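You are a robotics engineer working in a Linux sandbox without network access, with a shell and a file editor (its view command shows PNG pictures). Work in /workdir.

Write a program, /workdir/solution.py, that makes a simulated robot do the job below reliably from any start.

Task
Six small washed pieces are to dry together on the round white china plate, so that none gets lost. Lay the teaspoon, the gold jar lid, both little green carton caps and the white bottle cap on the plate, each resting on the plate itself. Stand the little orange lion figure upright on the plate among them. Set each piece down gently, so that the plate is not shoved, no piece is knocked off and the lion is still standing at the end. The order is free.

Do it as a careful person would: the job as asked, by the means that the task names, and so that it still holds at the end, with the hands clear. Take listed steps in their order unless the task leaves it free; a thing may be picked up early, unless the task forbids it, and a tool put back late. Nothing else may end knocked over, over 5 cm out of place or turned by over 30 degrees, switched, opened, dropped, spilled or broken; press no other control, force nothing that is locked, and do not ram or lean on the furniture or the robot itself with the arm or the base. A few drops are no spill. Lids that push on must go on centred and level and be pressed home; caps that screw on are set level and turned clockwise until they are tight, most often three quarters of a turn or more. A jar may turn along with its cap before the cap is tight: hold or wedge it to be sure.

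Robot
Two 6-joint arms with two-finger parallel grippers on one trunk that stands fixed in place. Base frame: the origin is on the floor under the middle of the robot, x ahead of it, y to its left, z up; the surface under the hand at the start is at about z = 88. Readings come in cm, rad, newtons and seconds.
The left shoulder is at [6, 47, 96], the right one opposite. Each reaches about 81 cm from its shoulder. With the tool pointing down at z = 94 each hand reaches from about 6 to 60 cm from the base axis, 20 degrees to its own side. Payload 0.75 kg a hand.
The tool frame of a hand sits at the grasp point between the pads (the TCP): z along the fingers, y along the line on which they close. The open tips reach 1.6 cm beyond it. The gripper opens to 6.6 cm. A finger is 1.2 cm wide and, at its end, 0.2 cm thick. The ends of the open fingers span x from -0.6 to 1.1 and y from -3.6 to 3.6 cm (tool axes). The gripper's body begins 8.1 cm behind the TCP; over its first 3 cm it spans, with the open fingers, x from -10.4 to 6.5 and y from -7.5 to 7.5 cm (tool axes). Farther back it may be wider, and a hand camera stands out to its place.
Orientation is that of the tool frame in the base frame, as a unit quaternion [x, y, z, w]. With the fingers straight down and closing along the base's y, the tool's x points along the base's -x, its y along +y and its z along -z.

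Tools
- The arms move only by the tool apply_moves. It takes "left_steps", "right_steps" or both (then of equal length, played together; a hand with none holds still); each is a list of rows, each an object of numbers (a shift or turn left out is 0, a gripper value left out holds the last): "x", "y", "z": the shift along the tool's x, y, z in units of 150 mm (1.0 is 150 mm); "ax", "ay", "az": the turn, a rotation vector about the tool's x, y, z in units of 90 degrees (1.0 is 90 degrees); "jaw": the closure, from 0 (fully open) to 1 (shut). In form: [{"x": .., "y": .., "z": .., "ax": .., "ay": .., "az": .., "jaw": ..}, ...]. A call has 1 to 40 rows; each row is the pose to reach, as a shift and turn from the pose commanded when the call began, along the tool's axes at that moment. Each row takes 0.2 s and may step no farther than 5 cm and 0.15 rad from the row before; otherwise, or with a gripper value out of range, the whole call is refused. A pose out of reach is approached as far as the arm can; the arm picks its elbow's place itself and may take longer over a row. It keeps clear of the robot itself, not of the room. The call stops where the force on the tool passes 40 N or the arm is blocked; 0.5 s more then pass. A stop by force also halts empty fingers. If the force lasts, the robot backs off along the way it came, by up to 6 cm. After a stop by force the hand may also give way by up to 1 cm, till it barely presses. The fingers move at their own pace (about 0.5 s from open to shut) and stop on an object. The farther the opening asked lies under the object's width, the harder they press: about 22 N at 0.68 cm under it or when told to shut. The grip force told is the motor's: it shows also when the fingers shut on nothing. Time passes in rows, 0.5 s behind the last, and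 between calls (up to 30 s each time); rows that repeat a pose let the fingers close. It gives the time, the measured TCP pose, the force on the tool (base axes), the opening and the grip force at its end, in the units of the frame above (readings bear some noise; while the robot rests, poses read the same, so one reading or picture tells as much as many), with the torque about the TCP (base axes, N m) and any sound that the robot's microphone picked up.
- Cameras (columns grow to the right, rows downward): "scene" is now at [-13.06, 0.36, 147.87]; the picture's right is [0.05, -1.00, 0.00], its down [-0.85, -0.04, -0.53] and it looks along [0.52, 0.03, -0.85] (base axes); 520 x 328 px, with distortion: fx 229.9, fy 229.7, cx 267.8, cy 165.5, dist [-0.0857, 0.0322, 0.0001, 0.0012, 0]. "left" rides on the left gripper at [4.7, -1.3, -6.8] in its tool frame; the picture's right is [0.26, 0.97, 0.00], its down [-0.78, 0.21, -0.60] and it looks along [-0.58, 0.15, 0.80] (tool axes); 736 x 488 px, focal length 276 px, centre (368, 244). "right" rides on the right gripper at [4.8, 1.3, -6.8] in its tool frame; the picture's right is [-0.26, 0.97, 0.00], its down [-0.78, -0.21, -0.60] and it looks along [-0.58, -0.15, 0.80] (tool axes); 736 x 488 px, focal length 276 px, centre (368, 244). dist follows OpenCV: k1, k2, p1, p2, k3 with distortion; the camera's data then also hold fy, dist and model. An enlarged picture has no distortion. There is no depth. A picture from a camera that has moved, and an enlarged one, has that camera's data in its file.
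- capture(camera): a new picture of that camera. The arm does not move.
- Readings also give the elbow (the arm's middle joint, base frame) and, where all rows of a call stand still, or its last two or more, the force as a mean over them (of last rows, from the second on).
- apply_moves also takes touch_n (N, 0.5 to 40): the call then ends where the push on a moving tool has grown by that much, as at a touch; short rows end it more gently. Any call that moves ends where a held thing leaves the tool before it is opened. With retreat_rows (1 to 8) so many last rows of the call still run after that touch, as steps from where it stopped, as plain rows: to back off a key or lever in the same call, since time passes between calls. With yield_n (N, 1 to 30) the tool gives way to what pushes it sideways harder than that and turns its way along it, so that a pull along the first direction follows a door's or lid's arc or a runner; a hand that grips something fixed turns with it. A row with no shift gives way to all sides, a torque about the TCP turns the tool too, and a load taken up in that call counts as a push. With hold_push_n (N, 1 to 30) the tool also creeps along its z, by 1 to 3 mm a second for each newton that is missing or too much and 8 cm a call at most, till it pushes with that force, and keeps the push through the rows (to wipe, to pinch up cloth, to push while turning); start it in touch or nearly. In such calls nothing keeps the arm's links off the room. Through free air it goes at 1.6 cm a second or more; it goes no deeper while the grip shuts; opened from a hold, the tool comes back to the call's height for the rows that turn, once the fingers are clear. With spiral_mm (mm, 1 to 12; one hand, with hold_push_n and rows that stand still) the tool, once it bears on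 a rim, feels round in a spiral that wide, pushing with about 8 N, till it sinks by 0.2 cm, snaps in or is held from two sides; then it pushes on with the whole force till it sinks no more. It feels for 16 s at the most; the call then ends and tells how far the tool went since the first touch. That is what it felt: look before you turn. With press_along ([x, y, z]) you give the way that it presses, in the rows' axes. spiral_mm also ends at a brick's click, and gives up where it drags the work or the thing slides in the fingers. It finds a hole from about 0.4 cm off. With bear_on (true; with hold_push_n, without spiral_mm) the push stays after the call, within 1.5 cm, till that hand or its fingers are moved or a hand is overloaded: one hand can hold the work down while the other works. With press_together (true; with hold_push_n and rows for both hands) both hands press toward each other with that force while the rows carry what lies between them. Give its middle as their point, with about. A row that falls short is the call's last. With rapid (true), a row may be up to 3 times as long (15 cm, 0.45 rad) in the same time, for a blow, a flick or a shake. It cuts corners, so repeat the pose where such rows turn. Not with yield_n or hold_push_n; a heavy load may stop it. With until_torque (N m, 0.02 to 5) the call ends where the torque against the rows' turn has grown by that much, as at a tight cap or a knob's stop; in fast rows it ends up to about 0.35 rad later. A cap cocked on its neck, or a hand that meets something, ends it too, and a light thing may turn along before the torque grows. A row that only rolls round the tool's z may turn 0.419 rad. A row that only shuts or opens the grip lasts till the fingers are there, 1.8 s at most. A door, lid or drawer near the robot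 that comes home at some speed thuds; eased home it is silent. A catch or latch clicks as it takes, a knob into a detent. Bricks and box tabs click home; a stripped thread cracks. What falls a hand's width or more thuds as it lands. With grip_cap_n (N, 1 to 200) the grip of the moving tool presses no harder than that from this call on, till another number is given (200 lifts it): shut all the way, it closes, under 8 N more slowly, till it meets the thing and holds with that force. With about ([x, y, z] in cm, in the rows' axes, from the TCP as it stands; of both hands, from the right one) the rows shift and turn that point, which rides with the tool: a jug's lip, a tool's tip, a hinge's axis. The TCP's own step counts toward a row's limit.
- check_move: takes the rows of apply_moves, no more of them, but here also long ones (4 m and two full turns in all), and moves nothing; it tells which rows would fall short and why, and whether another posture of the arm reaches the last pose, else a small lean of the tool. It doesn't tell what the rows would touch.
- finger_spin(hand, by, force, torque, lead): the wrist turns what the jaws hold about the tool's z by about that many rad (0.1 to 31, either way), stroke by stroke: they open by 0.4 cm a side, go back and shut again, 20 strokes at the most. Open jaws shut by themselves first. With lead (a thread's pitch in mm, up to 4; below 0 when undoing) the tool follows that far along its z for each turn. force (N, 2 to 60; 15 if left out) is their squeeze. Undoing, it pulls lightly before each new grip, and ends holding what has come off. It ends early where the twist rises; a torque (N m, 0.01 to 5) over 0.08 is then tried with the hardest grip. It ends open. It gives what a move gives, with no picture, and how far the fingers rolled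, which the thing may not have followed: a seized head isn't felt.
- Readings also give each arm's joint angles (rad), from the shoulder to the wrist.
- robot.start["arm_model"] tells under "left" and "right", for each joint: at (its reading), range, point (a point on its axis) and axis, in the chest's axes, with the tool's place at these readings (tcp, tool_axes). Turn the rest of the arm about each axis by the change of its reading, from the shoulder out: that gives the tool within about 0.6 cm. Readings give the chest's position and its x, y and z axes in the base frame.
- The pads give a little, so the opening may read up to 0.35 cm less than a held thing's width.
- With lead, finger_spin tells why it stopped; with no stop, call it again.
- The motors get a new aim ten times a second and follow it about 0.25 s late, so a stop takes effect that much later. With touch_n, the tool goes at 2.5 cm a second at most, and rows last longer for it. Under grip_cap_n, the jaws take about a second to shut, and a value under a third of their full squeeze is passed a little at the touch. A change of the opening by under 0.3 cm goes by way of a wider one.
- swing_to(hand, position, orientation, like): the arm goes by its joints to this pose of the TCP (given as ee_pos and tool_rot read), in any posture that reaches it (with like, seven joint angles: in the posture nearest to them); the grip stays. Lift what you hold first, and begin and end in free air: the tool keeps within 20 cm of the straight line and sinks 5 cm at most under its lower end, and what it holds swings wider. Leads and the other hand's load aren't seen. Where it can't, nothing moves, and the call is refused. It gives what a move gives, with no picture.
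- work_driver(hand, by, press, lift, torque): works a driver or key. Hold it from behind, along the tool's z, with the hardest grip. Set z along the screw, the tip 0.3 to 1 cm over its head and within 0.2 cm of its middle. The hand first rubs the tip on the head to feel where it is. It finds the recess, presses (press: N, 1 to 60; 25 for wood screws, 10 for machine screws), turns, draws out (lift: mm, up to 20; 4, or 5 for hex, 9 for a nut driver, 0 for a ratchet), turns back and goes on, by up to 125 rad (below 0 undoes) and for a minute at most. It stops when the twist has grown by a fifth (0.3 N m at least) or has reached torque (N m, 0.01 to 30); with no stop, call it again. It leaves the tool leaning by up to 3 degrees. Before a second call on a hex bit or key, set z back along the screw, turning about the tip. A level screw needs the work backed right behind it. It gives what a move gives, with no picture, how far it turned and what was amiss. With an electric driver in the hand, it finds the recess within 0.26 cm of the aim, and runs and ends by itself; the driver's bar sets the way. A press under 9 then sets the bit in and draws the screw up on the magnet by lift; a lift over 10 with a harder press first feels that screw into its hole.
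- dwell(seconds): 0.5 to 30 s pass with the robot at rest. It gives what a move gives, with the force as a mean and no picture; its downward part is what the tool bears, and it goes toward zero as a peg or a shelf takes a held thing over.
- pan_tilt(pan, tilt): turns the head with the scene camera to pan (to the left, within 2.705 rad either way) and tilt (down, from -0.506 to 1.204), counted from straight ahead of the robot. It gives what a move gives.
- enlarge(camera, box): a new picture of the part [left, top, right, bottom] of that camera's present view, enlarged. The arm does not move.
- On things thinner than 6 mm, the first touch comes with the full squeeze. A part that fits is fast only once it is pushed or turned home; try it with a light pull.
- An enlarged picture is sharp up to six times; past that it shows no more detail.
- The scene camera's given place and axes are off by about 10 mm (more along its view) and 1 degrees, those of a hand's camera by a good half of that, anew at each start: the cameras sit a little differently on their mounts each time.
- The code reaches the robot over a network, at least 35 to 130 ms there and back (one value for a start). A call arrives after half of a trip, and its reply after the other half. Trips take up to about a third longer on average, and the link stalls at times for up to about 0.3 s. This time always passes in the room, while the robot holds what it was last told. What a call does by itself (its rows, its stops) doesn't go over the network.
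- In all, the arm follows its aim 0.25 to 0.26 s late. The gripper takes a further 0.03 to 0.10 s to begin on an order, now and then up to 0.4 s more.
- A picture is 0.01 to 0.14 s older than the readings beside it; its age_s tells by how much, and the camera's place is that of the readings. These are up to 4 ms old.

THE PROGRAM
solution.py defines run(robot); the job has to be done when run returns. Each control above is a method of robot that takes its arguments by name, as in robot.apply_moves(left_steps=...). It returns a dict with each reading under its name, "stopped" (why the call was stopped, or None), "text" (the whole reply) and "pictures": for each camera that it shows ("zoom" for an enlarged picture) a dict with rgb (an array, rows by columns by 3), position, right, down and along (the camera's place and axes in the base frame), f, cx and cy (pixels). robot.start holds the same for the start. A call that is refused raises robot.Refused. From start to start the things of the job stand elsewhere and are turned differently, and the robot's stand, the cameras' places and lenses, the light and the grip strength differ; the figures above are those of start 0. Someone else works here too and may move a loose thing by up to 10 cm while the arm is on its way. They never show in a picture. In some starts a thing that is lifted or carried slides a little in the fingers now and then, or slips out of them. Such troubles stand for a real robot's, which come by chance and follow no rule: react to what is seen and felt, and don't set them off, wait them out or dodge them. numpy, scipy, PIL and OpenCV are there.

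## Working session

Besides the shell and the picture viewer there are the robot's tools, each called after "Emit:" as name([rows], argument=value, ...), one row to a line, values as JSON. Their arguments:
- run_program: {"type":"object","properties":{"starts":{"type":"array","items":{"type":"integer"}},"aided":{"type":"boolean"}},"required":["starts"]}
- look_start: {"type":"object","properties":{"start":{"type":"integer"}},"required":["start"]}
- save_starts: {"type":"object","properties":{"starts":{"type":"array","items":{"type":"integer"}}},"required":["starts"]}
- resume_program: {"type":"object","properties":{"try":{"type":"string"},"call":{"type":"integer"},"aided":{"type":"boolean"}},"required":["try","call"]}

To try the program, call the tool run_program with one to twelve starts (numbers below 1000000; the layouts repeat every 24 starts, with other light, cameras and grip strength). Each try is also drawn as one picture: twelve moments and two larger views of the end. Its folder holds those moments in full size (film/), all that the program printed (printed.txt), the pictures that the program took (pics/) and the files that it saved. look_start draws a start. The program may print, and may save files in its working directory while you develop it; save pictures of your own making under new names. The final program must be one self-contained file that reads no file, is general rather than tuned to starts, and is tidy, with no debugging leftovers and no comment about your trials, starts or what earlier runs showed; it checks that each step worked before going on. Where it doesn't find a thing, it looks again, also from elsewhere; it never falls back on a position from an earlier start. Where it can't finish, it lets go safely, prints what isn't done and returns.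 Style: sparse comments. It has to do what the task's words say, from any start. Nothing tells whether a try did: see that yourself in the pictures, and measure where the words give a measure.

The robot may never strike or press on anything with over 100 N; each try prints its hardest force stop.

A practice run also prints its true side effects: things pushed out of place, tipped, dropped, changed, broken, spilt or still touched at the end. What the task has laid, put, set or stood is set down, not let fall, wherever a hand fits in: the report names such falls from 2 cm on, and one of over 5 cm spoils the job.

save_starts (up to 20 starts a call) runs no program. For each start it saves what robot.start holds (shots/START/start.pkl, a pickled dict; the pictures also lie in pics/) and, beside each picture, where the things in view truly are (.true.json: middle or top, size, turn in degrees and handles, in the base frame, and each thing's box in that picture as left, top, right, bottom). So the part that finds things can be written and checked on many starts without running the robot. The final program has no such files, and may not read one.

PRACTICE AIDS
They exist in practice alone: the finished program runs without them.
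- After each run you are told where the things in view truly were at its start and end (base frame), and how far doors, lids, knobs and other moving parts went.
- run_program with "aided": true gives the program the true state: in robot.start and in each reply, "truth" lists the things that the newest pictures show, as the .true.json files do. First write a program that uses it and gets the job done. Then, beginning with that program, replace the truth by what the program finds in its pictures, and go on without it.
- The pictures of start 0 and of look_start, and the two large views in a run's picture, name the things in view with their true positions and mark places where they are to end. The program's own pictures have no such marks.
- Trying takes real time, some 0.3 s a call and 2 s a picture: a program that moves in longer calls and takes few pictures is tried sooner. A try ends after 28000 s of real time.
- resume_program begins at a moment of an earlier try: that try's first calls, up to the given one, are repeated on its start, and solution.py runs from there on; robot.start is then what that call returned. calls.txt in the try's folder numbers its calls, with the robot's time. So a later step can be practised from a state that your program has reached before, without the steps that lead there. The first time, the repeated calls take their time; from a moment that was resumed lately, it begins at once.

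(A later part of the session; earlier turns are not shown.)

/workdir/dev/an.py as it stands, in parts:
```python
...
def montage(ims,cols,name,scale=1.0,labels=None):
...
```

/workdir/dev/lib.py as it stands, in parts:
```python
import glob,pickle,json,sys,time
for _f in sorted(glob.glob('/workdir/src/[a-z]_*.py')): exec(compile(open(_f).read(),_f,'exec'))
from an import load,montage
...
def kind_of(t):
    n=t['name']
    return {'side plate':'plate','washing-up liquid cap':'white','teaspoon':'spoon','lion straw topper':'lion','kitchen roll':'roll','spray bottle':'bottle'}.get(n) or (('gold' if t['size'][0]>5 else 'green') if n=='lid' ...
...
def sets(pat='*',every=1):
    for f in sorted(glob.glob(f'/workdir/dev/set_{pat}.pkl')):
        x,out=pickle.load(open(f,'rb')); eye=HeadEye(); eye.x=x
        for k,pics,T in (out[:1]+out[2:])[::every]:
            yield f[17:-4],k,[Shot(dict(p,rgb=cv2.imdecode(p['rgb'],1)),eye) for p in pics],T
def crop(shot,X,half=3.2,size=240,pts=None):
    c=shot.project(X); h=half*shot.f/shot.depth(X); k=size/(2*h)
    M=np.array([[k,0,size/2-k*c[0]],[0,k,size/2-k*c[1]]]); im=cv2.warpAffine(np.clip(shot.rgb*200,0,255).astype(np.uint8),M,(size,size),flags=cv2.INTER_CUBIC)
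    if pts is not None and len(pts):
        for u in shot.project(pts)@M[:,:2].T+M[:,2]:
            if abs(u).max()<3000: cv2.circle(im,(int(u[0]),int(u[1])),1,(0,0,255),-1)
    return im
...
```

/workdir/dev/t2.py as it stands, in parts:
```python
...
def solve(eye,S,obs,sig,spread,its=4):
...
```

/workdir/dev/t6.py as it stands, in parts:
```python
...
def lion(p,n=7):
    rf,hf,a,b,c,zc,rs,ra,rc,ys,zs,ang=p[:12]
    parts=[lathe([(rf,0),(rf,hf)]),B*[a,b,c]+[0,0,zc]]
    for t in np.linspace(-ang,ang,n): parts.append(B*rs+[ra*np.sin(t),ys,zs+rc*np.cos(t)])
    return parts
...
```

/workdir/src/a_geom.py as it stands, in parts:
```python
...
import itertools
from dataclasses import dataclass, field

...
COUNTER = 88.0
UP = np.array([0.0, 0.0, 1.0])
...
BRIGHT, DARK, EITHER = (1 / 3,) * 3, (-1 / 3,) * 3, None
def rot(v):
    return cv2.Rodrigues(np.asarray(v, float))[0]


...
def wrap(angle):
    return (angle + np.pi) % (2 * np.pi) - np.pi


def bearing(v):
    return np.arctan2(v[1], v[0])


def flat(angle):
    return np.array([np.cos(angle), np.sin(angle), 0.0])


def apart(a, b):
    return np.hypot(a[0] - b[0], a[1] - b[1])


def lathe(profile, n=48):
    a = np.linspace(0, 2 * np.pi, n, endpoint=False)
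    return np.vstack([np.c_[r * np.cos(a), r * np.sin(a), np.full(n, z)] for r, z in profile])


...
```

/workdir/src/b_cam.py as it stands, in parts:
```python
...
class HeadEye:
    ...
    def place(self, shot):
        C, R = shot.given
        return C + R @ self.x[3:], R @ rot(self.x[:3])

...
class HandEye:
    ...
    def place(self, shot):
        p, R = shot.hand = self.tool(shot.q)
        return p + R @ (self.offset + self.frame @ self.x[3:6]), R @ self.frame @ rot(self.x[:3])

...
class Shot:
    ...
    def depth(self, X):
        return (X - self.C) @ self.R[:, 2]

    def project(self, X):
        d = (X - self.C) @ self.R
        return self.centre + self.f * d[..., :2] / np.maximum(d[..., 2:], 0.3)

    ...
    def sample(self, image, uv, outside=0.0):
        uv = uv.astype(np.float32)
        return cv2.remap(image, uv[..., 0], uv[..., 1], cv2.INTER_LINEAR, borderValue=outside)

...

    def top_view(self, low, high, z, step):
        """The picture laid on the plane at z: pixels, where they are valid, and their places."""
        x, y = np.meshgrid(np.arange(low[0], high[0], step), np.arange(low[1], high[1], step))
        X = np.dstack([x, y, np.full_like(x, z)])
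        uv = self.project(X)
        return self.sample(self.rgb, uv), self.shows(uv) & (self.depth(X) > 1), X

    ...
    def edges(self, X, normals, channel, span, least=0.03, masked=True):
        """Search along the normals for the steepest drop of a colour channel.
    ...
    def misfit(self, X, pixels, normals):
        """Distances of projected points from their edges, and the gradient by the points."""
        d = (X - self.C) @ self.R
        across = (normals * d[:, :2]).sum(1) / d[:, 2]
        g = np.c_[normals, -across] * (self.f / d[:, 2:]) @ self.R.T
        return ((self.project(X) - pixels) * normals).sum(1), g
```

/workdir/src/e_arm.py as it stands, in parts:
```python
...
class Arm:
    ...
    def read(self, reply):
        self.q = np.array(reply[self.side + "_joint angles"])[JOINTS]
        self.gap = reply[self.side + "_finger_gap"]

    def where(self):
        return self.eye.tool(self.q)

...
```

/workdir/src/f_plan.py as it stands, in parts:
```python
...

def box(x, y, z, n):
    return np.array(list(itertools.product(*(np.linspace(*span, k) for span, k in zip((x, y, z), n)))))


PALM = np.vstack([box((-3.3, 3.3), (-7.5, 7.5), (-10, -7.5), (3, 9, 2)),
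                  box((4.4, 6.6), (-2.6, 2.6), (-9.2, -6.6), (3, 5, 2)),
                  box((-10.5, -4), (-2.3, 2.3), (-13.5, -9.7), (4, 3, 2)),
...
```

```bash
cd /workdir; cp -r src src_v1; cat > src/c_things.py <<'E'


@dataclass(eq=False)
class Kind:
    """A sort of thing. Its outline is that of the convex `parts` and shows in the colour `channel`;
    `discs` (offset along x, radius) cover its footprint; `body` holds points on its outside.
    It is gripped at `grip`, where it is `width` wide, with the tips `depth` beyond that point."""
    name: str
    height: float
    discs: list
    parts: list = None
    channel: tuple = BRIGHT
    hues: tuple = None
    body: np.ndarray = None
    grip: tuple = None
    width: float = 0.0
    depth: float = 0.0


def ball(radii, centre, n=160):
    k = np.arange(n) + 0.5
    z = 1 - 2 * k / n
    r = np.sqrt(1 - z * z)
    return np.c_[r * np.cos(2.4 * k), r * np.sin(2.4 * k), z] * radii + centre


def lion_parts():
    mane = [ball(0.57, [1.42 * np.sin(t), 0.32, 2.28 + 1.43 * np.cos(t)])
            for t in np.linspace(-2.09, 2.09, 7)]
    return [lathe([(1.0, 0), (1.0, 1.5)]), ball([1.62, 1.27, 1.56], [0, 0, 2.33], 400)] + mane


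def spoon_parts():
    stations = [(-6.9, 0.35, 0.15), (-5.5, 0.46, 0.35), (-2.0, 0.31, 0.5), (1.0, 0.2, 0.85), (2.5, 0.22, 1.05)]
    sections = [box((x, x), (-w, w), (z - 0.08, z + 0.08), (1, 2, 2)) for x, w, z in stations]
    bowl = lathe([(1.0, 0.85), (0.6, 0.25), (0.1, 0.0)], 32) * [2.25, 1.4, 1] + [4.7, 0, 0]
    return [np.vstack(pair) for pair in zip(sections, sections[1:])] + [bowl]


PLATE = Kind("plate", 2.0, [(0, 10.0)], [lathe([(9.97, 1.93), (9.97, 1.98)], 72)])
ROLL = Kind("kitchen roll", 23.0, [(0, 5.7)])
BOTTLE = Kind("spray bottle", 27.0, [(-2.7, 3.4), (0, 3.4), (2.7, 3.4)])
GOLD = Kind("gold jar lid", 1.4, [(0, 3.05)], [lathe([(2.96, 0), (2.92, 1.27), (2.72, 1.35)])],
            channel=(0.7, 0.7, -1.4), hues=(36.5, 62), body=lathe([(3.0, 0), (3.0, 1.4), (0, 0)], 20),
            grip=(0, 0, 0.85), width=6.0, depth=0.6)
GREEN = Kind("green carton cap", 1.1, [(0, 1.35)], [lathe([(1.3, 0), (1.26, 0.92), (1.09, 1.07)])],
             channel=(-1, 2, -1), hues=(85, 165), body=lathe([(1.3, 0), (1.3, 1.1)], 16),
             grip=(0, 0, 0.75), width=2.6, depth=0.5)
WHITE = Kind("white bottle cap", 1.8, [(0, 1.7)], [lathe([(1.69, 1.77)])],
             channel=EITHER, body=lathe([(1.7, 0), (1.7, 1.8)], 16),
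             grip=(0, 0, 1.1), width=3.4, depth=0.8)
SPOON = Kind("teaspoon", 1.4, [(x, 0.6) for x in np.arange(-6.4, 3, 1.2)] + [(4.0, 1.45), (5.5, 1.45)],
             spoon_parts(), channel=DARK, body=np.vstack(spoon_parts()),
             grip=(-0.5, 0, 0.65), width=0.6, depth=0.45)
LION = Kind("lion", 4.2, [(0, 1.9)], lion_parts(), channel=(1, 0, -1), hues=(14, 36.5),
            body=np.vstack([lathe([(1.0, 0)], 16), ball(1.62, [0, 0, 2.35], 80)]),
            grip=(0, 0, 2.33), width=3.4, depth=1.3)
PIECES = {GOLD: 1, SPOON: 1, GREEN: 2, WHITE: 1, LION: 1}


@dataclass(eq=False)
class Thing:
    """A thing with the middle of its foot at `pos`; `score` tells how well it was seen."""
    kind: Kind
    pos: np.ndarray
    R: np.ndarray = field(default_factory=lambda: np.eye(3))
    score: float = 0.0

    def parts(self):
        return [self.pos + part @ self.R.T for part in self.kind.parts]

    def body(self):
        return self.pos + self.kind.body @ self.R.T

    def middle(self):
        return self.pos + self.R[:, 2] * self.kind.height / 2

    def yaw(self):
        return bearing(self.R[:, 0])

    def tilt(self):
        return np.arccos(min(1.0, self.R[2, 2]))

    def fallen(self):
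        return self.kind is LION and self.tilt() > 0.6

    def way(self):
        """The bearing of a long piece, which is gripped across it; None for a round one."""
        if self.fallen():
            return bearing(self.R[:, 2])
        return self.yaw() if self.kind is SPOON else None

    def discs(self):
        """The footprint as rows of x, y and radius."""
        x, r = np.array(self.kind.discs).T
        return np.c_[self.middle()[:2] + x[:, None] * self.R[:2, 0], r + 0.4 * self.fallen()]


def best(things):
    return max(things, key=lambda thing: thing.score)


def gap_between(a, b):
    a, b = a.discs(), b.discs()
    return (np.linalg.norm(a[:, None, :2] - b[:, :2], axis=2) - a[:, 2:] - b[:, 2]).min()


def dish(r):
    """Height of the plate's inside at a distance from its middle."""
    return COUNTER + np.interp(r, [6.3, 10.0], [0.62, 1.97])


def surface(X, plate):
    """Height of the plate or of the counter under points."""
    r = np.linalg.norm(X[:, :2] - plate.pos[:2], axis=1) if plate else np.full(len(X), np.inf)
    return np.where(r < 10, dish(r), COUNTER)


def over_plate(thing, plate):
    return plate is not None and apart(thing.middle(), plate.pos) < 9.8


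def within_plate(thing, plate):
    discs = thing.discs()
    return (np.linalg.norm(discs[:, :2] - plate.pos[:2], axis=1) + discs[:, 2]).max() < 10.0


def touching(thing, plate):
    """The thing raised or lowered until it just meets what is under it."""
    X = thing.body()
    support = plate if thing.kind is SPOON or over_plate(thing, plate) else None
    return replace(thing, pos=thing.pos + UP * (surface(X, support) - X[:, 2]).max())


def resting(thing, plate):
    """The thing as it comes to rest from level, following the slope of the plate."""
    if thing.fallen():
        return touching(thing, plate)
    way, slope = flat(thing.yaw()), 0.0
    if thing.kind is SPOON:
        slope = np.diff(surface(thing.pos + np.outer([-6.8, 4.7], way), plate))[0] / 11.5
    elif over_plate(thing, plate):
        way, r = flat(bearing(thing.pos - plate.pos)), apart(thing.pos, plate.pos)
        foot = 1.0 if thing.kind is LION else thing.kind.width / 2
        slope = (dish(r + foot) - dish(r - foot)) / (2 * foot)
    R = rot(np.arctan(slope) * np.cross(way, UP)) @ rot(thing.yaw() * UP)
    return touching(replace(thing, R=R), plate)
E
cat > src/d_find.py <<'E'


SEARCH = np.array([[20.0, -48.0], [73.0, 50.0]])
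FIXED = 1e-3


def robust_step(rows, residuals, scale, x, spread):
    """One Gauss-Newton step on pixel residuals, with a prior that keeps x within its spread."""
    weight = 0.5 / np.sqrt(1 + (residuals / scale) ** 2)
    A = np.vstack([rows * weight[:, None], np.diag(1 / spread)])
    return -np.linalg.solve(A.T @ A, A.T @ np.r_[residuals * weight, x / spread])


def refit(thing, shots, shift=(2, 2, FIXED), turn=(FIXED,) * 3, spans=(0.6, 0.3, 0.1), axes=np.eye(3)):
    """Shift and turn a thing, by about as much as allowed along the axes, until its outline lies
    on edges that are sought within the spans. Its score is the share of outline that does."""
    thing, x = replace(thing, score=0.0), np.zeros(6)
    for span in spans:
        found, seen, total = [], 0, 0
        for shot in shots:
            pixels = np.clip(span * shot.f / max(shot.depth(thing.middle()), 5), 2, 30)
            outline = shot.outline(thing.parts())
            X, uv, normals, count = shot.edges(*outline, thing.kind.channel, pixels)
            found.append((shot, (X - thing.pos) @ thing.R, uv, normals, np.full(len(X), pixels / 3)))
            seen, total = seen + count, total + len(outline[0])
        scale = np.hstack([f[4] for f in found])
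        if len(scale) < 6:
            return thing
        for _ in range(3):
            rows, residuals, pivot = [], [], thing.middle()
            for shot, own, uv, normals, _ in found:
                X = thing.pos + own @ thing.R.T
                r, g = shot.misfit(X, uv, normals)
                rows.append(np.c_[g @ axes, np.cross(X - pivot, g) @ axes])
                residuals.append(r)
            step = robust_step(np.vstack(rows), np.hstack(residuals), scale, x, np.r_[shift, turn])
            x += step
            Q = rot(axes @ step[3:])
            thing.pos, thing.R = pivot + axes @ step[:3] + Q @ (thing.pos - pivot), Q @ thing.R
    thing.score = (np.abs(np.hstack(residuals)) < 1.6 * scale).sum() / max(seen, 0.4 * total)
    return thing


def follow(thing, shots, spans=(0.6, 0.3, 0.1)):
    """Fit a thing anew that may have slid a little on its support."""
    spin = 0.3 if thing.kind in (SPOON, LION) else FIXED
    return refit(thing, shots, turn=(FIXED, FIXED, spin), spans=spans)


def standing_lion(lion, shots):
    return best(follow(replace(lion, R=rot(yaw * UP)), shots) for yaw in np.arange(8) * np.pi / 4)


def lion_pose(lion, shots, plate):
    """The lion standing or fallen, whichever suits the pictures."""
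    head = lion.pos + lion.R @ LION.grip
    standing = standing_lion(resting(Thing(LION, head), plate), shots)
    if standing.score > 0.8:
        return standing
    attitudes = [rot(way * UP) @ rot([0, 1.45, 0]) @ rot(roll * UP)
                 for way in np.arange(12) * np.pi / 6 for roll in np.arange(8) * np.pi / 4]
    rough = [refit(touching(Thing(LION, head - R @ LION.grip, R), plate), shots,
                   (2, 2, 0.5), (0.6,) * 3, (1.0, 0.5, 0.25)) for R in attitudes]
    rough.sort(key=lambda t: -t.score)
    return best([standing] + [refit(t, shots, (1, 1, 0.5), (0.4,) * 3, (0.4, 0.2, 0.1, 0.1)) for t in rough[:12]])


def coloured(shot, hues):
    hue, saturation, value = cv2.split(cv2.cvtColor(shot.rgb, cv2.COLOR_RGB2HSV))
    mask = (hue > hues[0]) & (hue < hues[1]) & (saturation > 0.42) & (value > 0.12) & (shot.hidden == 0)
    return cv2.morphologyEx(mask.astype(np.uint8), cv2.MORPH_OPEN, np.ones((3, 3), np.uint8))


def blobs(shot, kind):
    """Middles of the patches that have a kind's colour and about its size."""
    _, _, stats, middles = cv2.connectedComponentsWithStats(coloured(shot, kind.hues))
    for stat, uv in zip(stats[1:], middles[1:]):
        pos = shot.ground(uv, COUNTER + kind.height / 2) - UP * kind.height / 2
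        if shot.depth(pos) < 100:
            hull = cv2.convexHull(shot.project(pos + np.vstack(kind.parts)).astype(np.float32))
            if 0.3 < stat[4] / cv2.contourArea(hull) < 1.7:
                yield uv


def peaks(score, least, count):
    """Rows and columns of the highest local maxima."""
    cells = np.argwhere((score == cv2.dilate(score, np.ones((15, 15), np.uint8))) & (score > least))
    return sorted(map(tuple, cells), key=lambda cell: -score[cell])[:count]


def ring_score(rgb, valid, radius, blur=0.8):
    """How much each pixel looks like the middle of a bright disc, from -1 to 1."""
    grey = cv2.GaussianBlur(np.log(rgb.mean(2) + 0.05), (0, 0), blur)
    gy, gx = np.gradient(grey)
    gain = cv2.erode(valid.astype(np.float32), np.ones((5, 5), np.uint8)) / (np.hypot(gx, gy) + 0.012)
    y, x = np.mgrid[-int(radius) - 3:int(radius) + 4, -int(radius) - 3:int(radius) + 4]
    r = np.hypot(x, y) + 1e-6
    band = np.exp(-0.5 * ((r - radius) / blur) ** 2)
    band /= band.sum() * r
    return -cv2.filter2D(gx * gain, -1, x * band) - cv2.filter2D(gy * gain, -1, y * band)


def grounded(shot, kind, uv, rise, plate, yaw=0.0):
    """The resting thing whose point at `rise` over its foot is seen at a pixel."""
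    thing = Thing(kind, shot.ground(uv, COUNTER + 1.0 + rise) - rise * UP, rot(yaw * UP))
    for _ in range(3):
        thing = resting(thing, plate)
        point = thing.pos + rise * thing.R[:, 2]
        thing.pos = thing.pos + shot.ground(uv, point[2]) - point
    return thing


def plates(shot):
    rgb, valid, places = shot.top_view(SEARCH, COUNTER + 1.95, 0.25)
    for cell in peaks(ring_score(rgb, valid, 39.9, 1.2), 0.12, 2):
        plate = refit(Thing(PLATE, places[cell] - 1.95 * UP), [shot], (2, 2, 2))
        plate.pos = shot.ground(shot.project(plate.pos + 1.95 * UP), COUNTER + 1.95) - 1.95 * UP
        yield plate


def white_caps(shot, plate):
    rgb, valid, places = shot.top_view(SEARCH, COUNTER + 1.9, 0.15)
    score = ring_score(rgb, valid, 11.3)
    plain = (rgb.min(2) > 0.45) & (rgb.min(2) > 0.75 * rgb.max(2))
    disc = cv2.getStructuringElement(cv2.MORPH_ELLIPSE, (19, 19)).astype(np.float32)
    score *= cv2.filter2D(plain.astype(np.float32), -1, disc / disc.sum()) > 0.9
    for cell in peaks(score, 0.2, 3):
        cap = follow(grounded(shot, WHITE, shot.project(places[cell]), 1.77, plate), [shot], (0.3, 0.1))
        yield replace(cap, score=cap.score * min(1.0, score[cell] / 0.5))


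def spoon_kernels(angle, step):
    """Filters for a bowl and a stem that are darker than each of their flanks."""
    y, x = np.mgrid[-42:43, -42:43] * step
    u, v = x * np.cos(angle) + y * np.sin(angle), y * np.cos(angle) - x * np.sin(angle)
    oval, stem = np.hypot((u - 4.7) / 2.25, v / 1.4), np.abs(u + 2.3) < 4.4
    for inside, beside in ((oval < 0.9, np.abs(oval - 1.5) < 0.15),
                           (stem & (np.abs(v) < 0.3), stem & (np.abs(np.abs(v) - 1.1) < 0.3))):
        for flank in (beside & (v > 0), beside & (v < 0)):
            yield inside / inside.sum() - flank / flank.sum()


def spoons(shot, plate, area=SEARCH, step=0.2):
    rgb, valid, places = shot.top_view(area, COUNTER + 0.7, step)
    if not valid.any():
        return
    grey = rgb.mean(2)
    ground = cv2.morphologyEx(grey, cv2.MORPH_CLOSE, cv2.getStructuringElement(cv2.MORPH_ELLIPSE, (21, 21)))
    vivid = cv2.dilate((np.ptp(rgb, axis=2) > 0.22).astype(np.uint8), np.ones((3, 3), np.uint8))
    dark = np.clip((1 - grey / (ground + 1e-3) - 0.08) / 0.3, 0, 1) * (vivid == 0)
    dark = (np.where(ground < 0.4, 1, dark) * valid).astype(np.float32)
    score, angles = np.zeros_like(dark), np.zeros_like(dark)
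    for angle in np.radians(np.arange(0, 360, 5)):
        match = np.min([cv2.filter2D(dark, -1, kernel) for kernel in spoon_kernels(angle, step)], 0)
        angles[match > score] = angle
        score = np.maximum(score, match)
    lit = cv2.blur((ground > 0.5).astype(np.float32), (61, 61)) > 0.6
    for cell in peaks(score * lit, 0.2, 2):
        spoon = grounded(shot, SPOON, shot.project(places[cell]), 0.7, plate, angles[cell])
        yield replace(spoon, score=np.interp(score[cell], [0.2, 0.85], [0.2, 1.0]))


def candidates(shot, kind, plate, avoid):
    if kind is PLATE:
        return list(plates(shot))
    if kind.hues:
        things = [grounded(shot, kind, uv, kind.height / 2, plate) for uv in blobs(shot, kind)]
    else:
        things = (spoons if kind is SPOON else white_caps)(shot, plate)
    things = [t for t in things if (t.pos[:2] > SEARCH[0]).all() and (t.pos[:2] < SEARCH[1]).all()
              and all(gap_between(t, other) > -1.0 for other in avoid)]
    if kind is LION:
        return [lion_pose(t, [shot], plate) for t in things]
    return [follow(t, [shot]) for t in things] if kind.hues else things


def track(thing, shots, plate):
    """The best sighting of a known thing near its last place."""
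    if thing.kind is not SPOON:
        return best(follow(thing, [shot]) for shot in shots)
    area = thing.pos[:2] + [[-11], [11]]
    return best([replace(thing, score=0.0)] + [t for shot in shots for t in spoons(shot, plate, area)])


def find(shots, kind, count, known=(), plate=None, avoid=()):
    """The best distinct sightings of a kind; known things that are still in place come first."""
    tracked = [track(thing, shots, plate) for thing in known]
    sure = [t for t in tracked if t.score > 0.75]
    if len(sure) < count or len(sure) > 1 and apart(sure[0].pos, sure[1].pos) < 2.0:
        tracked += [t for shot in shots for t in candidates(shot, kind, plate, avoid)]
    chosen = []
    for thing in sorted(tracked, key=lambda t: (t not in sure, -t.score)):
        if thing.score > 0.45 and all(apart(thing.middle(), t.middle()) > 2.0 for t in chosen):
            chosen.append(thing)
    return chosen[:count]


def tall_things(shot):
    """The kitchen roll, known by its top and its dark core, and the spray bottle, by its label."""
    rgb, valid, places = shot.top_view(SEARCH + [[15, 0], [8, 0]], COUNTER + ROLL.height, 0.25)
    score = np.minimum(2 * ring_score(rgb, valid, 22.4, 1.2), -ring_score(rgb, valid, 8.0, 1.2))
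    found = [Thing(ROLL, places[cell] - ROLL.height * UP) for cell in peaks(score, 0.25, 1)]
    label = cv2.morphologyEx(coloured(shot, (10, 36.5)), cv2.MORPH_CLOSE, np.ones((7, 7), np.uint8))
    for left, top, width, height, area in cv2.connectedComponentsWithStats(label)[2][1:]:
        foot = shot.ground(np.array([left + width / 2, top + height]), COUNTER + 1.0)
        if area * (shot.depth(foot) / shot.f) ** 2 > 24 and 45 < foot[0] < 73 and abs(foot[1]) < 45:
            found.append(Thing(BOTTLE, np.array([foot[0] + 2.9, foot[1], COUNTER]), rot(np.pi / 2 * UP)))
    return found
E
git mv 2>/dev/null; mv src/d_cal.py src/e_cal.py; mv src/e_arm.py src/f_arm.py; mv src/f_plan.py src/g_plan.py; mv src/g_job.py src/h_job.py
python - <<'E'
def sub(f,a,b,n=1):
    s=open('/workdir/src/'+f).read(); assert s.count(a)>=1,(f,a); open('/workdir/src/'+f,'w').write(s.replace(a,b))
sub('a_geom.py','from dataclasses import dataclass, field','from collections import Counter\nfrom dataclasses import dataclass, field, replace')
sub('a_geom.py','''def lathe(''','''def box(x, y, z, n):
    """A grid of points over three spans."""
    return np.array(list(itertools.product(*(np.linspace(*span, k) for span, k in zip((x, y, z), n)))))


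def lathe(''')
sub('a_geom.py','''def lathe(profile, n=48):
''','''def lathe(profile, n=48):
    """Rings of points, one for each radius and height."""
''')
sub('b_cam.py','def top_view(self, low, high, z, step):','def top_view(self, area, z, step):')
sub('b_cam.py','x, y = np.meshgrid(np.arange(low[0], high[0], step), np.arange(low[1], high[1], step))','x, y = np.meshgrid(*(np.arange(low, high, step) for low, high in zip(*area)))')
E
cat > dev/t21.py <<'E'
from lib import *
K={PLATE:'plate',GOLD:'gold',GREEN:'green',WHITE:'white',SPOON:'spoon',LION:'lion'}
for run,k,shots,T in sets(sys.argv[1],every=int(sys.argv[2])):
    t0=time.time(); tall=tall_things(shots[0]); pl=find(shots[1:],PLATE,2); plate=pl[0]
    off=(plate.pos-[t for t in T if kind_of(t)=='plate'][0]['centre'])[:2]; o='%s %3d T%d P%s'%(run[4:],k,len(tall),'/'.join('%.2f'%t.score for t in pl))
    for kind,n in PIECES.items():
        c=sorted((t for s in shots[1:] for t in candidates(s,kind,plate,tall)),key=lambda t:-t.score); tr=[t for t in T if kind_of(t)==K[kind]]; o+=' | '+K[kind][:3]
        for u in tr:
            m=[t for t in c if apart(t.middle()[:2]-off,u['centre'])<2]
            o+=' %.2f(%.1f%s)'%(m[0].score,apart(m[0].middle()[:2]-off,u['centre']),'p'*(apart(u['centre'],plate.pos)<10)) if m else ' MISS'
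        f=[t for t in c if all(apart(t.middle()[:2]-off,u['centre'])>2 for u in tr)]
        if f and f[0].score>0.25: o+=' F%.2f@%.0f,%.0f'%(f[0].score,*f[0].pos[:2])
    print(o,'%.0fs'%(time.time()-t0))
E
cd dev; python t21.py '009*' 2
```

```text
Traceback (most recent call last):
  File "/workdir/dev/t21.py", line 10, in <module>
    o+=' %.2f(%.1f%s)'%(m[0].score,apart(m[0].middle()[:2]-off,u['centre']),'p'*(apart(u['centre'],plate.pos)<10)) if m else ' MISS'
                                                                            ~~~^^~~~~~~~~~~~~~~~~~~~~~~~~~~~~~~~~
TypeError: can't multiply sequence by non-int of type 'numpy.bool'
```

```bash
cd /workdir/dev; sed -i "s/'p'\*(apart(u\['centre'\],plate.pos)<10)/'p'*int(apart(u['centre'],plate.pos)<10)/" t21.py; python t21.py '009*' 2
```

```text
start13   4 T2 P1.00 | gol 0.98(0.1) | spo 0.96(0.2) F0.50@45,9 | gre 1.00(0.1) 1.00(0.1) | whi 1.00(0.1) F0.37@24,33 | lio 0.97(0.1) 9s
start13  87 T2 P1.00 | gol 0.98(0.0p) | spo 0.95(0.2) F0.54@48,-6 | gre 1.00(0.1p) 1.00(0.0) | whi 0.97(0.1) F0.39@24,33 | lio 0.97(0.1) 9s
start13 138 T2 P0.98 | gol 1.00(0.1p) | spo 0.95(0.2) F0.51@49,-6 | gre 1.00(0.1p) 0.95(0.1p) | whi 1.00(0.1p) F0.41@44,-0 | lio 0.97(0.1) 9s
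start16   4 T2 P1.00 | gol 0.98(0.2) | spo 0.88(0.7) F0.41@26,-0 | gre 1.00(0.2) 1.00(0.2) | whi 0.97(0.2) F0.43@25,38 | lio 0.96(0.3) 8s
start16  89 T2 P1.00 | gol 0.93(0.3p) | spo 0.94(0.6p) F0.43@21,6 | gre 1.00(0.2) 1.00(0.2) | whi 1.00(0.2) F0.39@58,-48 | lio 0.96(0.2) 8s
start16 140 T2 P1.00 | gol 0.95(0.0p) | spo 0.92(0.3p) F0.43@21,6 | gre 1.00(0.1p) 1.00(0.1p) | whi 1.00(0.2) F0.39@25,38 | lio 0.96(0.2) 9s
start16 190 T2 P1.00 | gol 0.95(0.1p) | spo 0.65(0.8p) F0.44@26,6 | gre 0.92(0.2p) 1.00(0.2p) | whi 1.00(0.1p) F0.71@33,5 | lio 0.94(0.1p) 8s
start4   4 T2 P1.00 | gol 0.96(0.1) | spo 0.84(0.3) F0.41@23,-9 | gre 1.00(0.1) 1.00(0.0) | whi 0.97(0.0) F0.41@61,-47 | lio 1.00(0.0) 8s
start4  86 T2 P1.00 | gol 0.93(0.0p) | spo 0.73(0.6p) F0.47@23,-8 | gre 1.00(0.0) 1.00(0.0) | whi 1.00(0.0) F0.37@24,38 | lio 1.00(0.1) 10s
start4 137 T2 P1.00 | gol 0.95(0.1p) | spo 0.75(0.5p) F0.55@23,-8 | gre 1.00(0.0p) 1.00(0.0p) | whi 1.00(0.0) F0.38@24,38 | lio 1.00(0.1) 10s
start4 188 T2 P1.00 | gol 0.87(0.1p) | spo 0.71(0.7p) F0.55@23,-8 | gre 1.00(0.0p) 1.00(0.0p) | whi 1.00(0.0p) F0.39@29,0 | lio 1.00(0.0p) 9s
start7   4 T2 P1.00 | gol 0.96(0.1) | spo 0.94(0.2) F0.50@44,-7 | gre 1.00(0.0) 1.00(0.1) | whi 1.00(0.0) F0.39@24,34 | lio 1.00(0.0) 8s
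start7  89 T2 P1.00 | gol 0.96(0.2p) | spo 0.99(0.6p) F0.52@23,-17 | gre 1.00(0.0) 1.00(0.1) | whi 1.00(0.1) F0.40@24,34 | lio 1.00(0.0) 9s
start7 140 T2 P1.00 | gol 0.96(0.2p) | spo 0.93(0.5p) F0.53@23,-17 | gre 1.00(0.0p) 0.91(0.1p) | whi 1.00(0.1) F0.39@24,34 | lio 1.00(0.1) 7s
start7 191 T2 P1.00 | gol 1.00(0.2p) | spo 0.87(0.3p) F0.53@23,-17 | gre 0.71(0.1p) 1.00(0.1p) | whi 1.00(0.1p) F0.39@24,34 | lio 0.96(0.0p) 9s
```

```bash
cd /workdir; python - <<'E'
def sub(f,a,b,n=1):
    s=open('/workdir/src/'+f).read(); assert s.count(a)>=1,(f,a); open('/workdir/src/'+f,'w').write(s.replace(a,b))
sub('d_find.py','min(1.0, score[cell] / 0.5)','min(1.0, score[cell] / 0.75)')
sub('d_find.py','''    lit = cv2.blur((ground > 0.5).astype(np.float32), (61, 61)) > 0.6
    for cell in peaks(score * lit, 0.2, 2):
        spoon = grounded(shot, SPOON, shot.project(places[cell]), 0.7, plate, angles[cell])
        yield replace(spoon, score=np.interp(score[cell], [0.2, 0.85], [0.2, 1.0]))
''','''    for cell in peaks(score, 0.2, 4):
        spoon = grounded(shot, SPOON, shot.project(places[cell]), 0.7, plate, angles[cell])
        bowl, around = (spoon.pos + (lathe([(r, 0.7)], 24) * [2.25, 1.4, 1] + [4.7, 0, 0]) @ spoon.R.T
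                        for r in (0.6, 1.8))
        bowl, around = (shot.sample(shot.rgb, shot.project(X)[None]).max(2) for X in (bowl, around))
        contrast = 1 - np.median(bowl) / max(np.median(around), 0.01)
        if np.percentile(around, 25) > 0.45:
            yield replace(spoon, score=min(1.0, score[cell] / 0.8, contrast / 0.4))
''')
E
cd dev; python t21.py '00[89]*' 3 | cut -c1-150
```

```text
start7   4 T2 P1.00 | gol 0.96(0.1) | spo 1.00(0.2) F0.54@41,5 | gre 1.00(0.1) 1.00(0.1) | whi 1.00(0.1) F0.27@24,34 | lio 1.00(0.0) F0.77@27,-18 11s
start7 111 T2 P1.00 | gol 0.96(0.1p) | spo 1.00(0.7p) F0.53@41,5 | gre 1.00(0.0p) 1.00(0.1) | whi 1.00(0.1) F0.34@50,-1 | lio 1.00(0.0) 9s
start7 158 T2 P1.00 | gol 0.94(0.0p) | spo 1.00(0.7p) F0.54@41,6 | gre 1.00(0.1p) 1.00(0.1p) | whi 1.00(0.1) F0.32@50,-1 | lio 1.00(0.0) 8s
start7 192 T2 P1.00 | gol 0.92(0.0p) | spo 1.00(0.7p) F0.54@41,6 | gre 1.00(0.1p) 1.00(0.1p) | whi 1.00(0.1) F0.35@50,-1 | lio 1.00(0.0) 7s
start7 219 T2 P1.00 | gol 0.96(0.0p) | spo 1.00(0.7p) F0.54@41,6 | gre 1.00(0.1p) 1.00(0.1p) | whi 1.00(0.1) F0.32@50,-1 | lio 1.00(0.0) 9s
start9   4 T2 P1.00 | gol 0.96(0.1) | spo 1.00(0.1) F0.53@73,-26 | gre 1.00(0.1) 1.00(0.1) | whi 1.00(0.1) F0.26@69,-28 | lio 0.97(0.1) 10s
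start9 101 T2 P1.00 | gol 0.96(0.1p) | spo 0.76(0.6p) F0.48@31,-7 | gre 1.00(0.1) 0.78(0.1) | whi 1.00(0.1) F0.28@60,-41 | lio 0.97(0.2) 10s
start9 122 T2 P1.00 | gol 0.96(0.1p) | spo 0.76(0.6p) F0.48@31,-7 | gre 1.00(0.1) 0.83(0.1) | whi 1.00(0.1) F0.28@60,-41 | lio 0.97(0.2) 10s
start9 143 T2 P1.00 | gol 0.96(0.1p) | spo 0.76(0.6p) F0.48@31,-7 | gre 1.00(0.1) 0.78(0.1) | whi 1.00(0.1) F0.27@60,-41 | lio 0.97(0.2) 8s
start9 164 T2 P1.00 | gol 0.96(0.1p) | spo 0.76(0.6p) F0.48@31,-7 | gre 1.00(0.1) 0.83(0.1) | whi 1.00(0.1) F0.28@60,-41 | lio 0.97(0.2) 8s
start13   4 T2 P1.00 | gol 0.98(0.1) | spo 1.00(0.2) F0.55@45,9 | gre 1.00(0.1) 1.00(0.1) | whi 1.00(0.1) | lio 0.97(0.1) 10s
start13 113 T2 P1.00 | gol 1.00(0.0p) | spo 1.00(0.2) F0.54@47,-6 | gre 1.00(0.1p) 1.00(0.1p) | whi 0.97(0.1) F0.26@44,-0 | lio 0.97(0.1) 10s
start16   4 T2 P1.00 | gol 0.98(0.2) | spo 0.94(0.7) F0.47@26,-0 | gre 1.00(0.2) 1.00(0.2) | whi 0.97(0.2) F0.29@25,38 | lio 0.96(0.3) 9s
start16 115 T2 P1.00 | gol 0.95(0.1p) | spo 1.00(0.2p) F0.47@28,-3 | gre 1.00(0.1p) 1.00(0.2) | whi 0.97(0.2) F0.28@59,-48 | lio 0.96(0.3) 10s
start16 190 T2 P1.00 | gol 0.95(0.1p) | spo 0.71(0.8p) F0.48@26,-1 | gre 0.92(0.2p) 1.00(0.2p) | whi 1.00(0.1p) F0.49@33,5 | lio 0.94(0.1p) 10s
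start4   4 T2 P1.00 | gol 0.96(0.1) | spo 0.90(0.3) F0.41@34,-17 | gre 1.00(0.1) 1.00(0.0) | whi 0.97(0.0) F0.27@61,-47 | lio 1.00(0.0) 9s
start4 111 T2 P1.00 | gol 0.95(0.1p) | spo 0.78(0.5p) F0.46@24,-4 | gre 1.00(0.0p) 1.00(0.0) | whi 1.00(0.0) F0.26@24,38 | lio 1.00(0.1) 9s
start4 188 T2 P1.00 | gol 0.87(0.1p) | spo 0.77(0.7p) F0.46@24,-4 | gre 1.00(0.0p) 1.00(0.0p) | whi 1.00(0.0p) F0.29@29,0 | lio 1.00(0.0p) 9s
start7   4 T2 P1.00 | gol 0.96(0.1) | spo 1.00(0.2) F0.54@41,5 | gre 1.00(0.0) 1.00(0.1) | whi 1.00(0.0) F0.26@24,34 | lio 1.00(0.0) 9s
start7 114 T2 P1.00 | gol 1.00(0.1p) | spo 1.00(0.7p) F0.54@41,5 | gre 1.00(0.1p) 1.00(0.1) | whi 1.00(0.1) F0.26@24,34 | lio 1.00(0.0) 8s
start7 191 T2 P1.00 | gol 1.00(0.2p) | spo 0.88(0.3p) F0.53@45,-7 | gre 0.71(0.1p) 1.00(0.1p) | whi 1.00(0.1p) F0.26@24,34 | lio 0.96(0.0p) 9s
```

```bash
cd /workdir; python - <<'E'
def sub(f,a,b,n=1):
    s=open('/workdir/src/'+f).read(); assert s.count(a)>=1,(f,a); open('/workdir/src/'+f,'w').write(s.replace(a,b))
sub('d_find.py','saturation > 0.42','saturation > 0.52')
sub('d_find.py','''        bowl, around = (spoon.pos + (lathe([(r, 0.7)], 24) * [2.25, 1.4, 1] + [4.7, 0, 0]) @ spoon.R.T
                        for r in (0.6, 1.8))
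        bowl, around = (shot.sample(shot.rgb, shot.project(X)[None]).max(2) for X in (bowl, around))
        contrast = 1 - np.median(bowl) / max(np.median(around), 0.01)
        if np.percentile(around, 25) > 0.45:
            yield replace(spoon, score=min(1.0, score[cell] / 0.8, contrast / 0.4))
''','''        around = shot.project(spoon.pos + lathe([(1, 0)], 24) * [8.5, 3, 0] @ spoon.R.T)
        if np.percentile(shot.sample(shot.rgb, around[None]).max(2), 25) > 0.45:
            yield replace(spoon, score=min(1.0, 2 * (score[cell] - 0.22)))
''')
E
cd dev; cat > t22.py <<'E'
from lib import *
ims=[]
for run,k,shots,T in sets('00[89]*',every=4):
    plate=find(shots[1:],PLATE,1)[0]; off=(plate.pos-[t for t in T if kind_of(t)=='plate'][0]['centre'])*[1,1,0]
    u=[t for t in T if kind_of(t)=='spoon'][0]; c=np.array(u['centre'])+off; R=rot(np.radians(u['yaw'])*UP)
    t,s=max(((t,s) for s in shots[1:] for t in spoons(s,plate,c[:2]+[[-11],[11]])),key=lambda a:a[0].score); f=follow(t,[s],(0.6,0.3,0.15))
    print(run,k,'tilt',u['tilt'],'%.2f'%t.score,((t.middle()-c)@R),'%.0f'%np.degrees(wrap(t.yaw()-np.radians(u['yaw']))),'follow %.2f'%f.score,((f.middle()-c)@R),'%.0f'%np.degrees(wrap(f.yaw()-np.radians(u['yaw']))))
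    if len(ims)<8: ims.append(crop(s,c,8.5,320,s.outline(Thing(SPOON,c-[0,0,.7],R@t.R.T@t.R@rot(-t.yaw()*UP)@t.R).parts())[0][::2]))
montage(ims,4,'m1.png')
E
python t22.py
```

```text
008_start7 4 tilt 0 1.00 [ 0.07  0.19 -0.  ] -0 follow 0.62 [ 0.2 -0.2  0. ] -1
008_start7 136 tilt 13 1.00 [-0.46  0.43  0.06] -0 follow 0.36 [-0.25  0.24  0.06] 3
008_start7 180 tilt 13 1.00 [-0.46  0.43  0.06] -0 follow 0.42 [-0.43  0.35  0.06] 4
008_start7 219 tilt 13 1.00 [-0.46  0.43  0.06] -0 follow 0.33 [-0.4   0.35  0.06] 4
008_start9 4 tilt 0 1.00 [ 0.45 -0.04 -0.  ] 2 follow 0.68 [0.55 0.11 0.  ] 0
008_start9 108 tilt 6 0.71 [0.49 0.3  0.2 ] -3 follow 0.56 [0.02 0.08 0.2 ] -1
008_start9 136 tilt 6 0.71 [0.49 0.3  0.2 ] -3 follow 0.56 [0.02 0.08 0.2 ] -1
008_start9 164 tilt 6 0.71 [0.49 0.3  0.2 ] -3 follow 0.54 [0.01 0.08 0.2 ] -1
009_start13 4 tilt 0 1.00 [-0.   0.2 -0. ] 1 follow 0.79 [ 0.12 -0.15  0.  ] -1
009_start13 138 tilt 0 1.00 [-0.   0.2 -0. ] 1 follow 0.83 [ 0.14 -0.2   0.  ] -1
009_start16 4 tilt 0 1.00 [-0.14 -0.62 -0.  ] 1 follow 0.57 [ 0.02 -0.23 -0.  ] -0
009_start16 140 tilt 0 1.00 [ 0.61 -0.13  0.17] -2 follow 0.67 [0.51 0.04 0.17] 0
009_start4 4 tilt 0 1.00 [-0.31 -0.32 -0.  ] 0 follow 0.49 [-0.34 -0.14 -0.  ] 1
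009_start4 137 tilt 25 0.86 [ 0.05 -0.44  0.25] 4 follow 0.53 [ 0.13 -0.45  0.25] 3
009_start7 4 tilt 0 1.00 [-0.38  0.14 -0.  ] -0 follow 0.63 [ 0.18 -0.19  0.  ] -1
009_start7 140 tilt 7 1.00 [-0.95  0.46  0.22] -2 follow 0.54 [-0.62  0.44  0.22] 1
```

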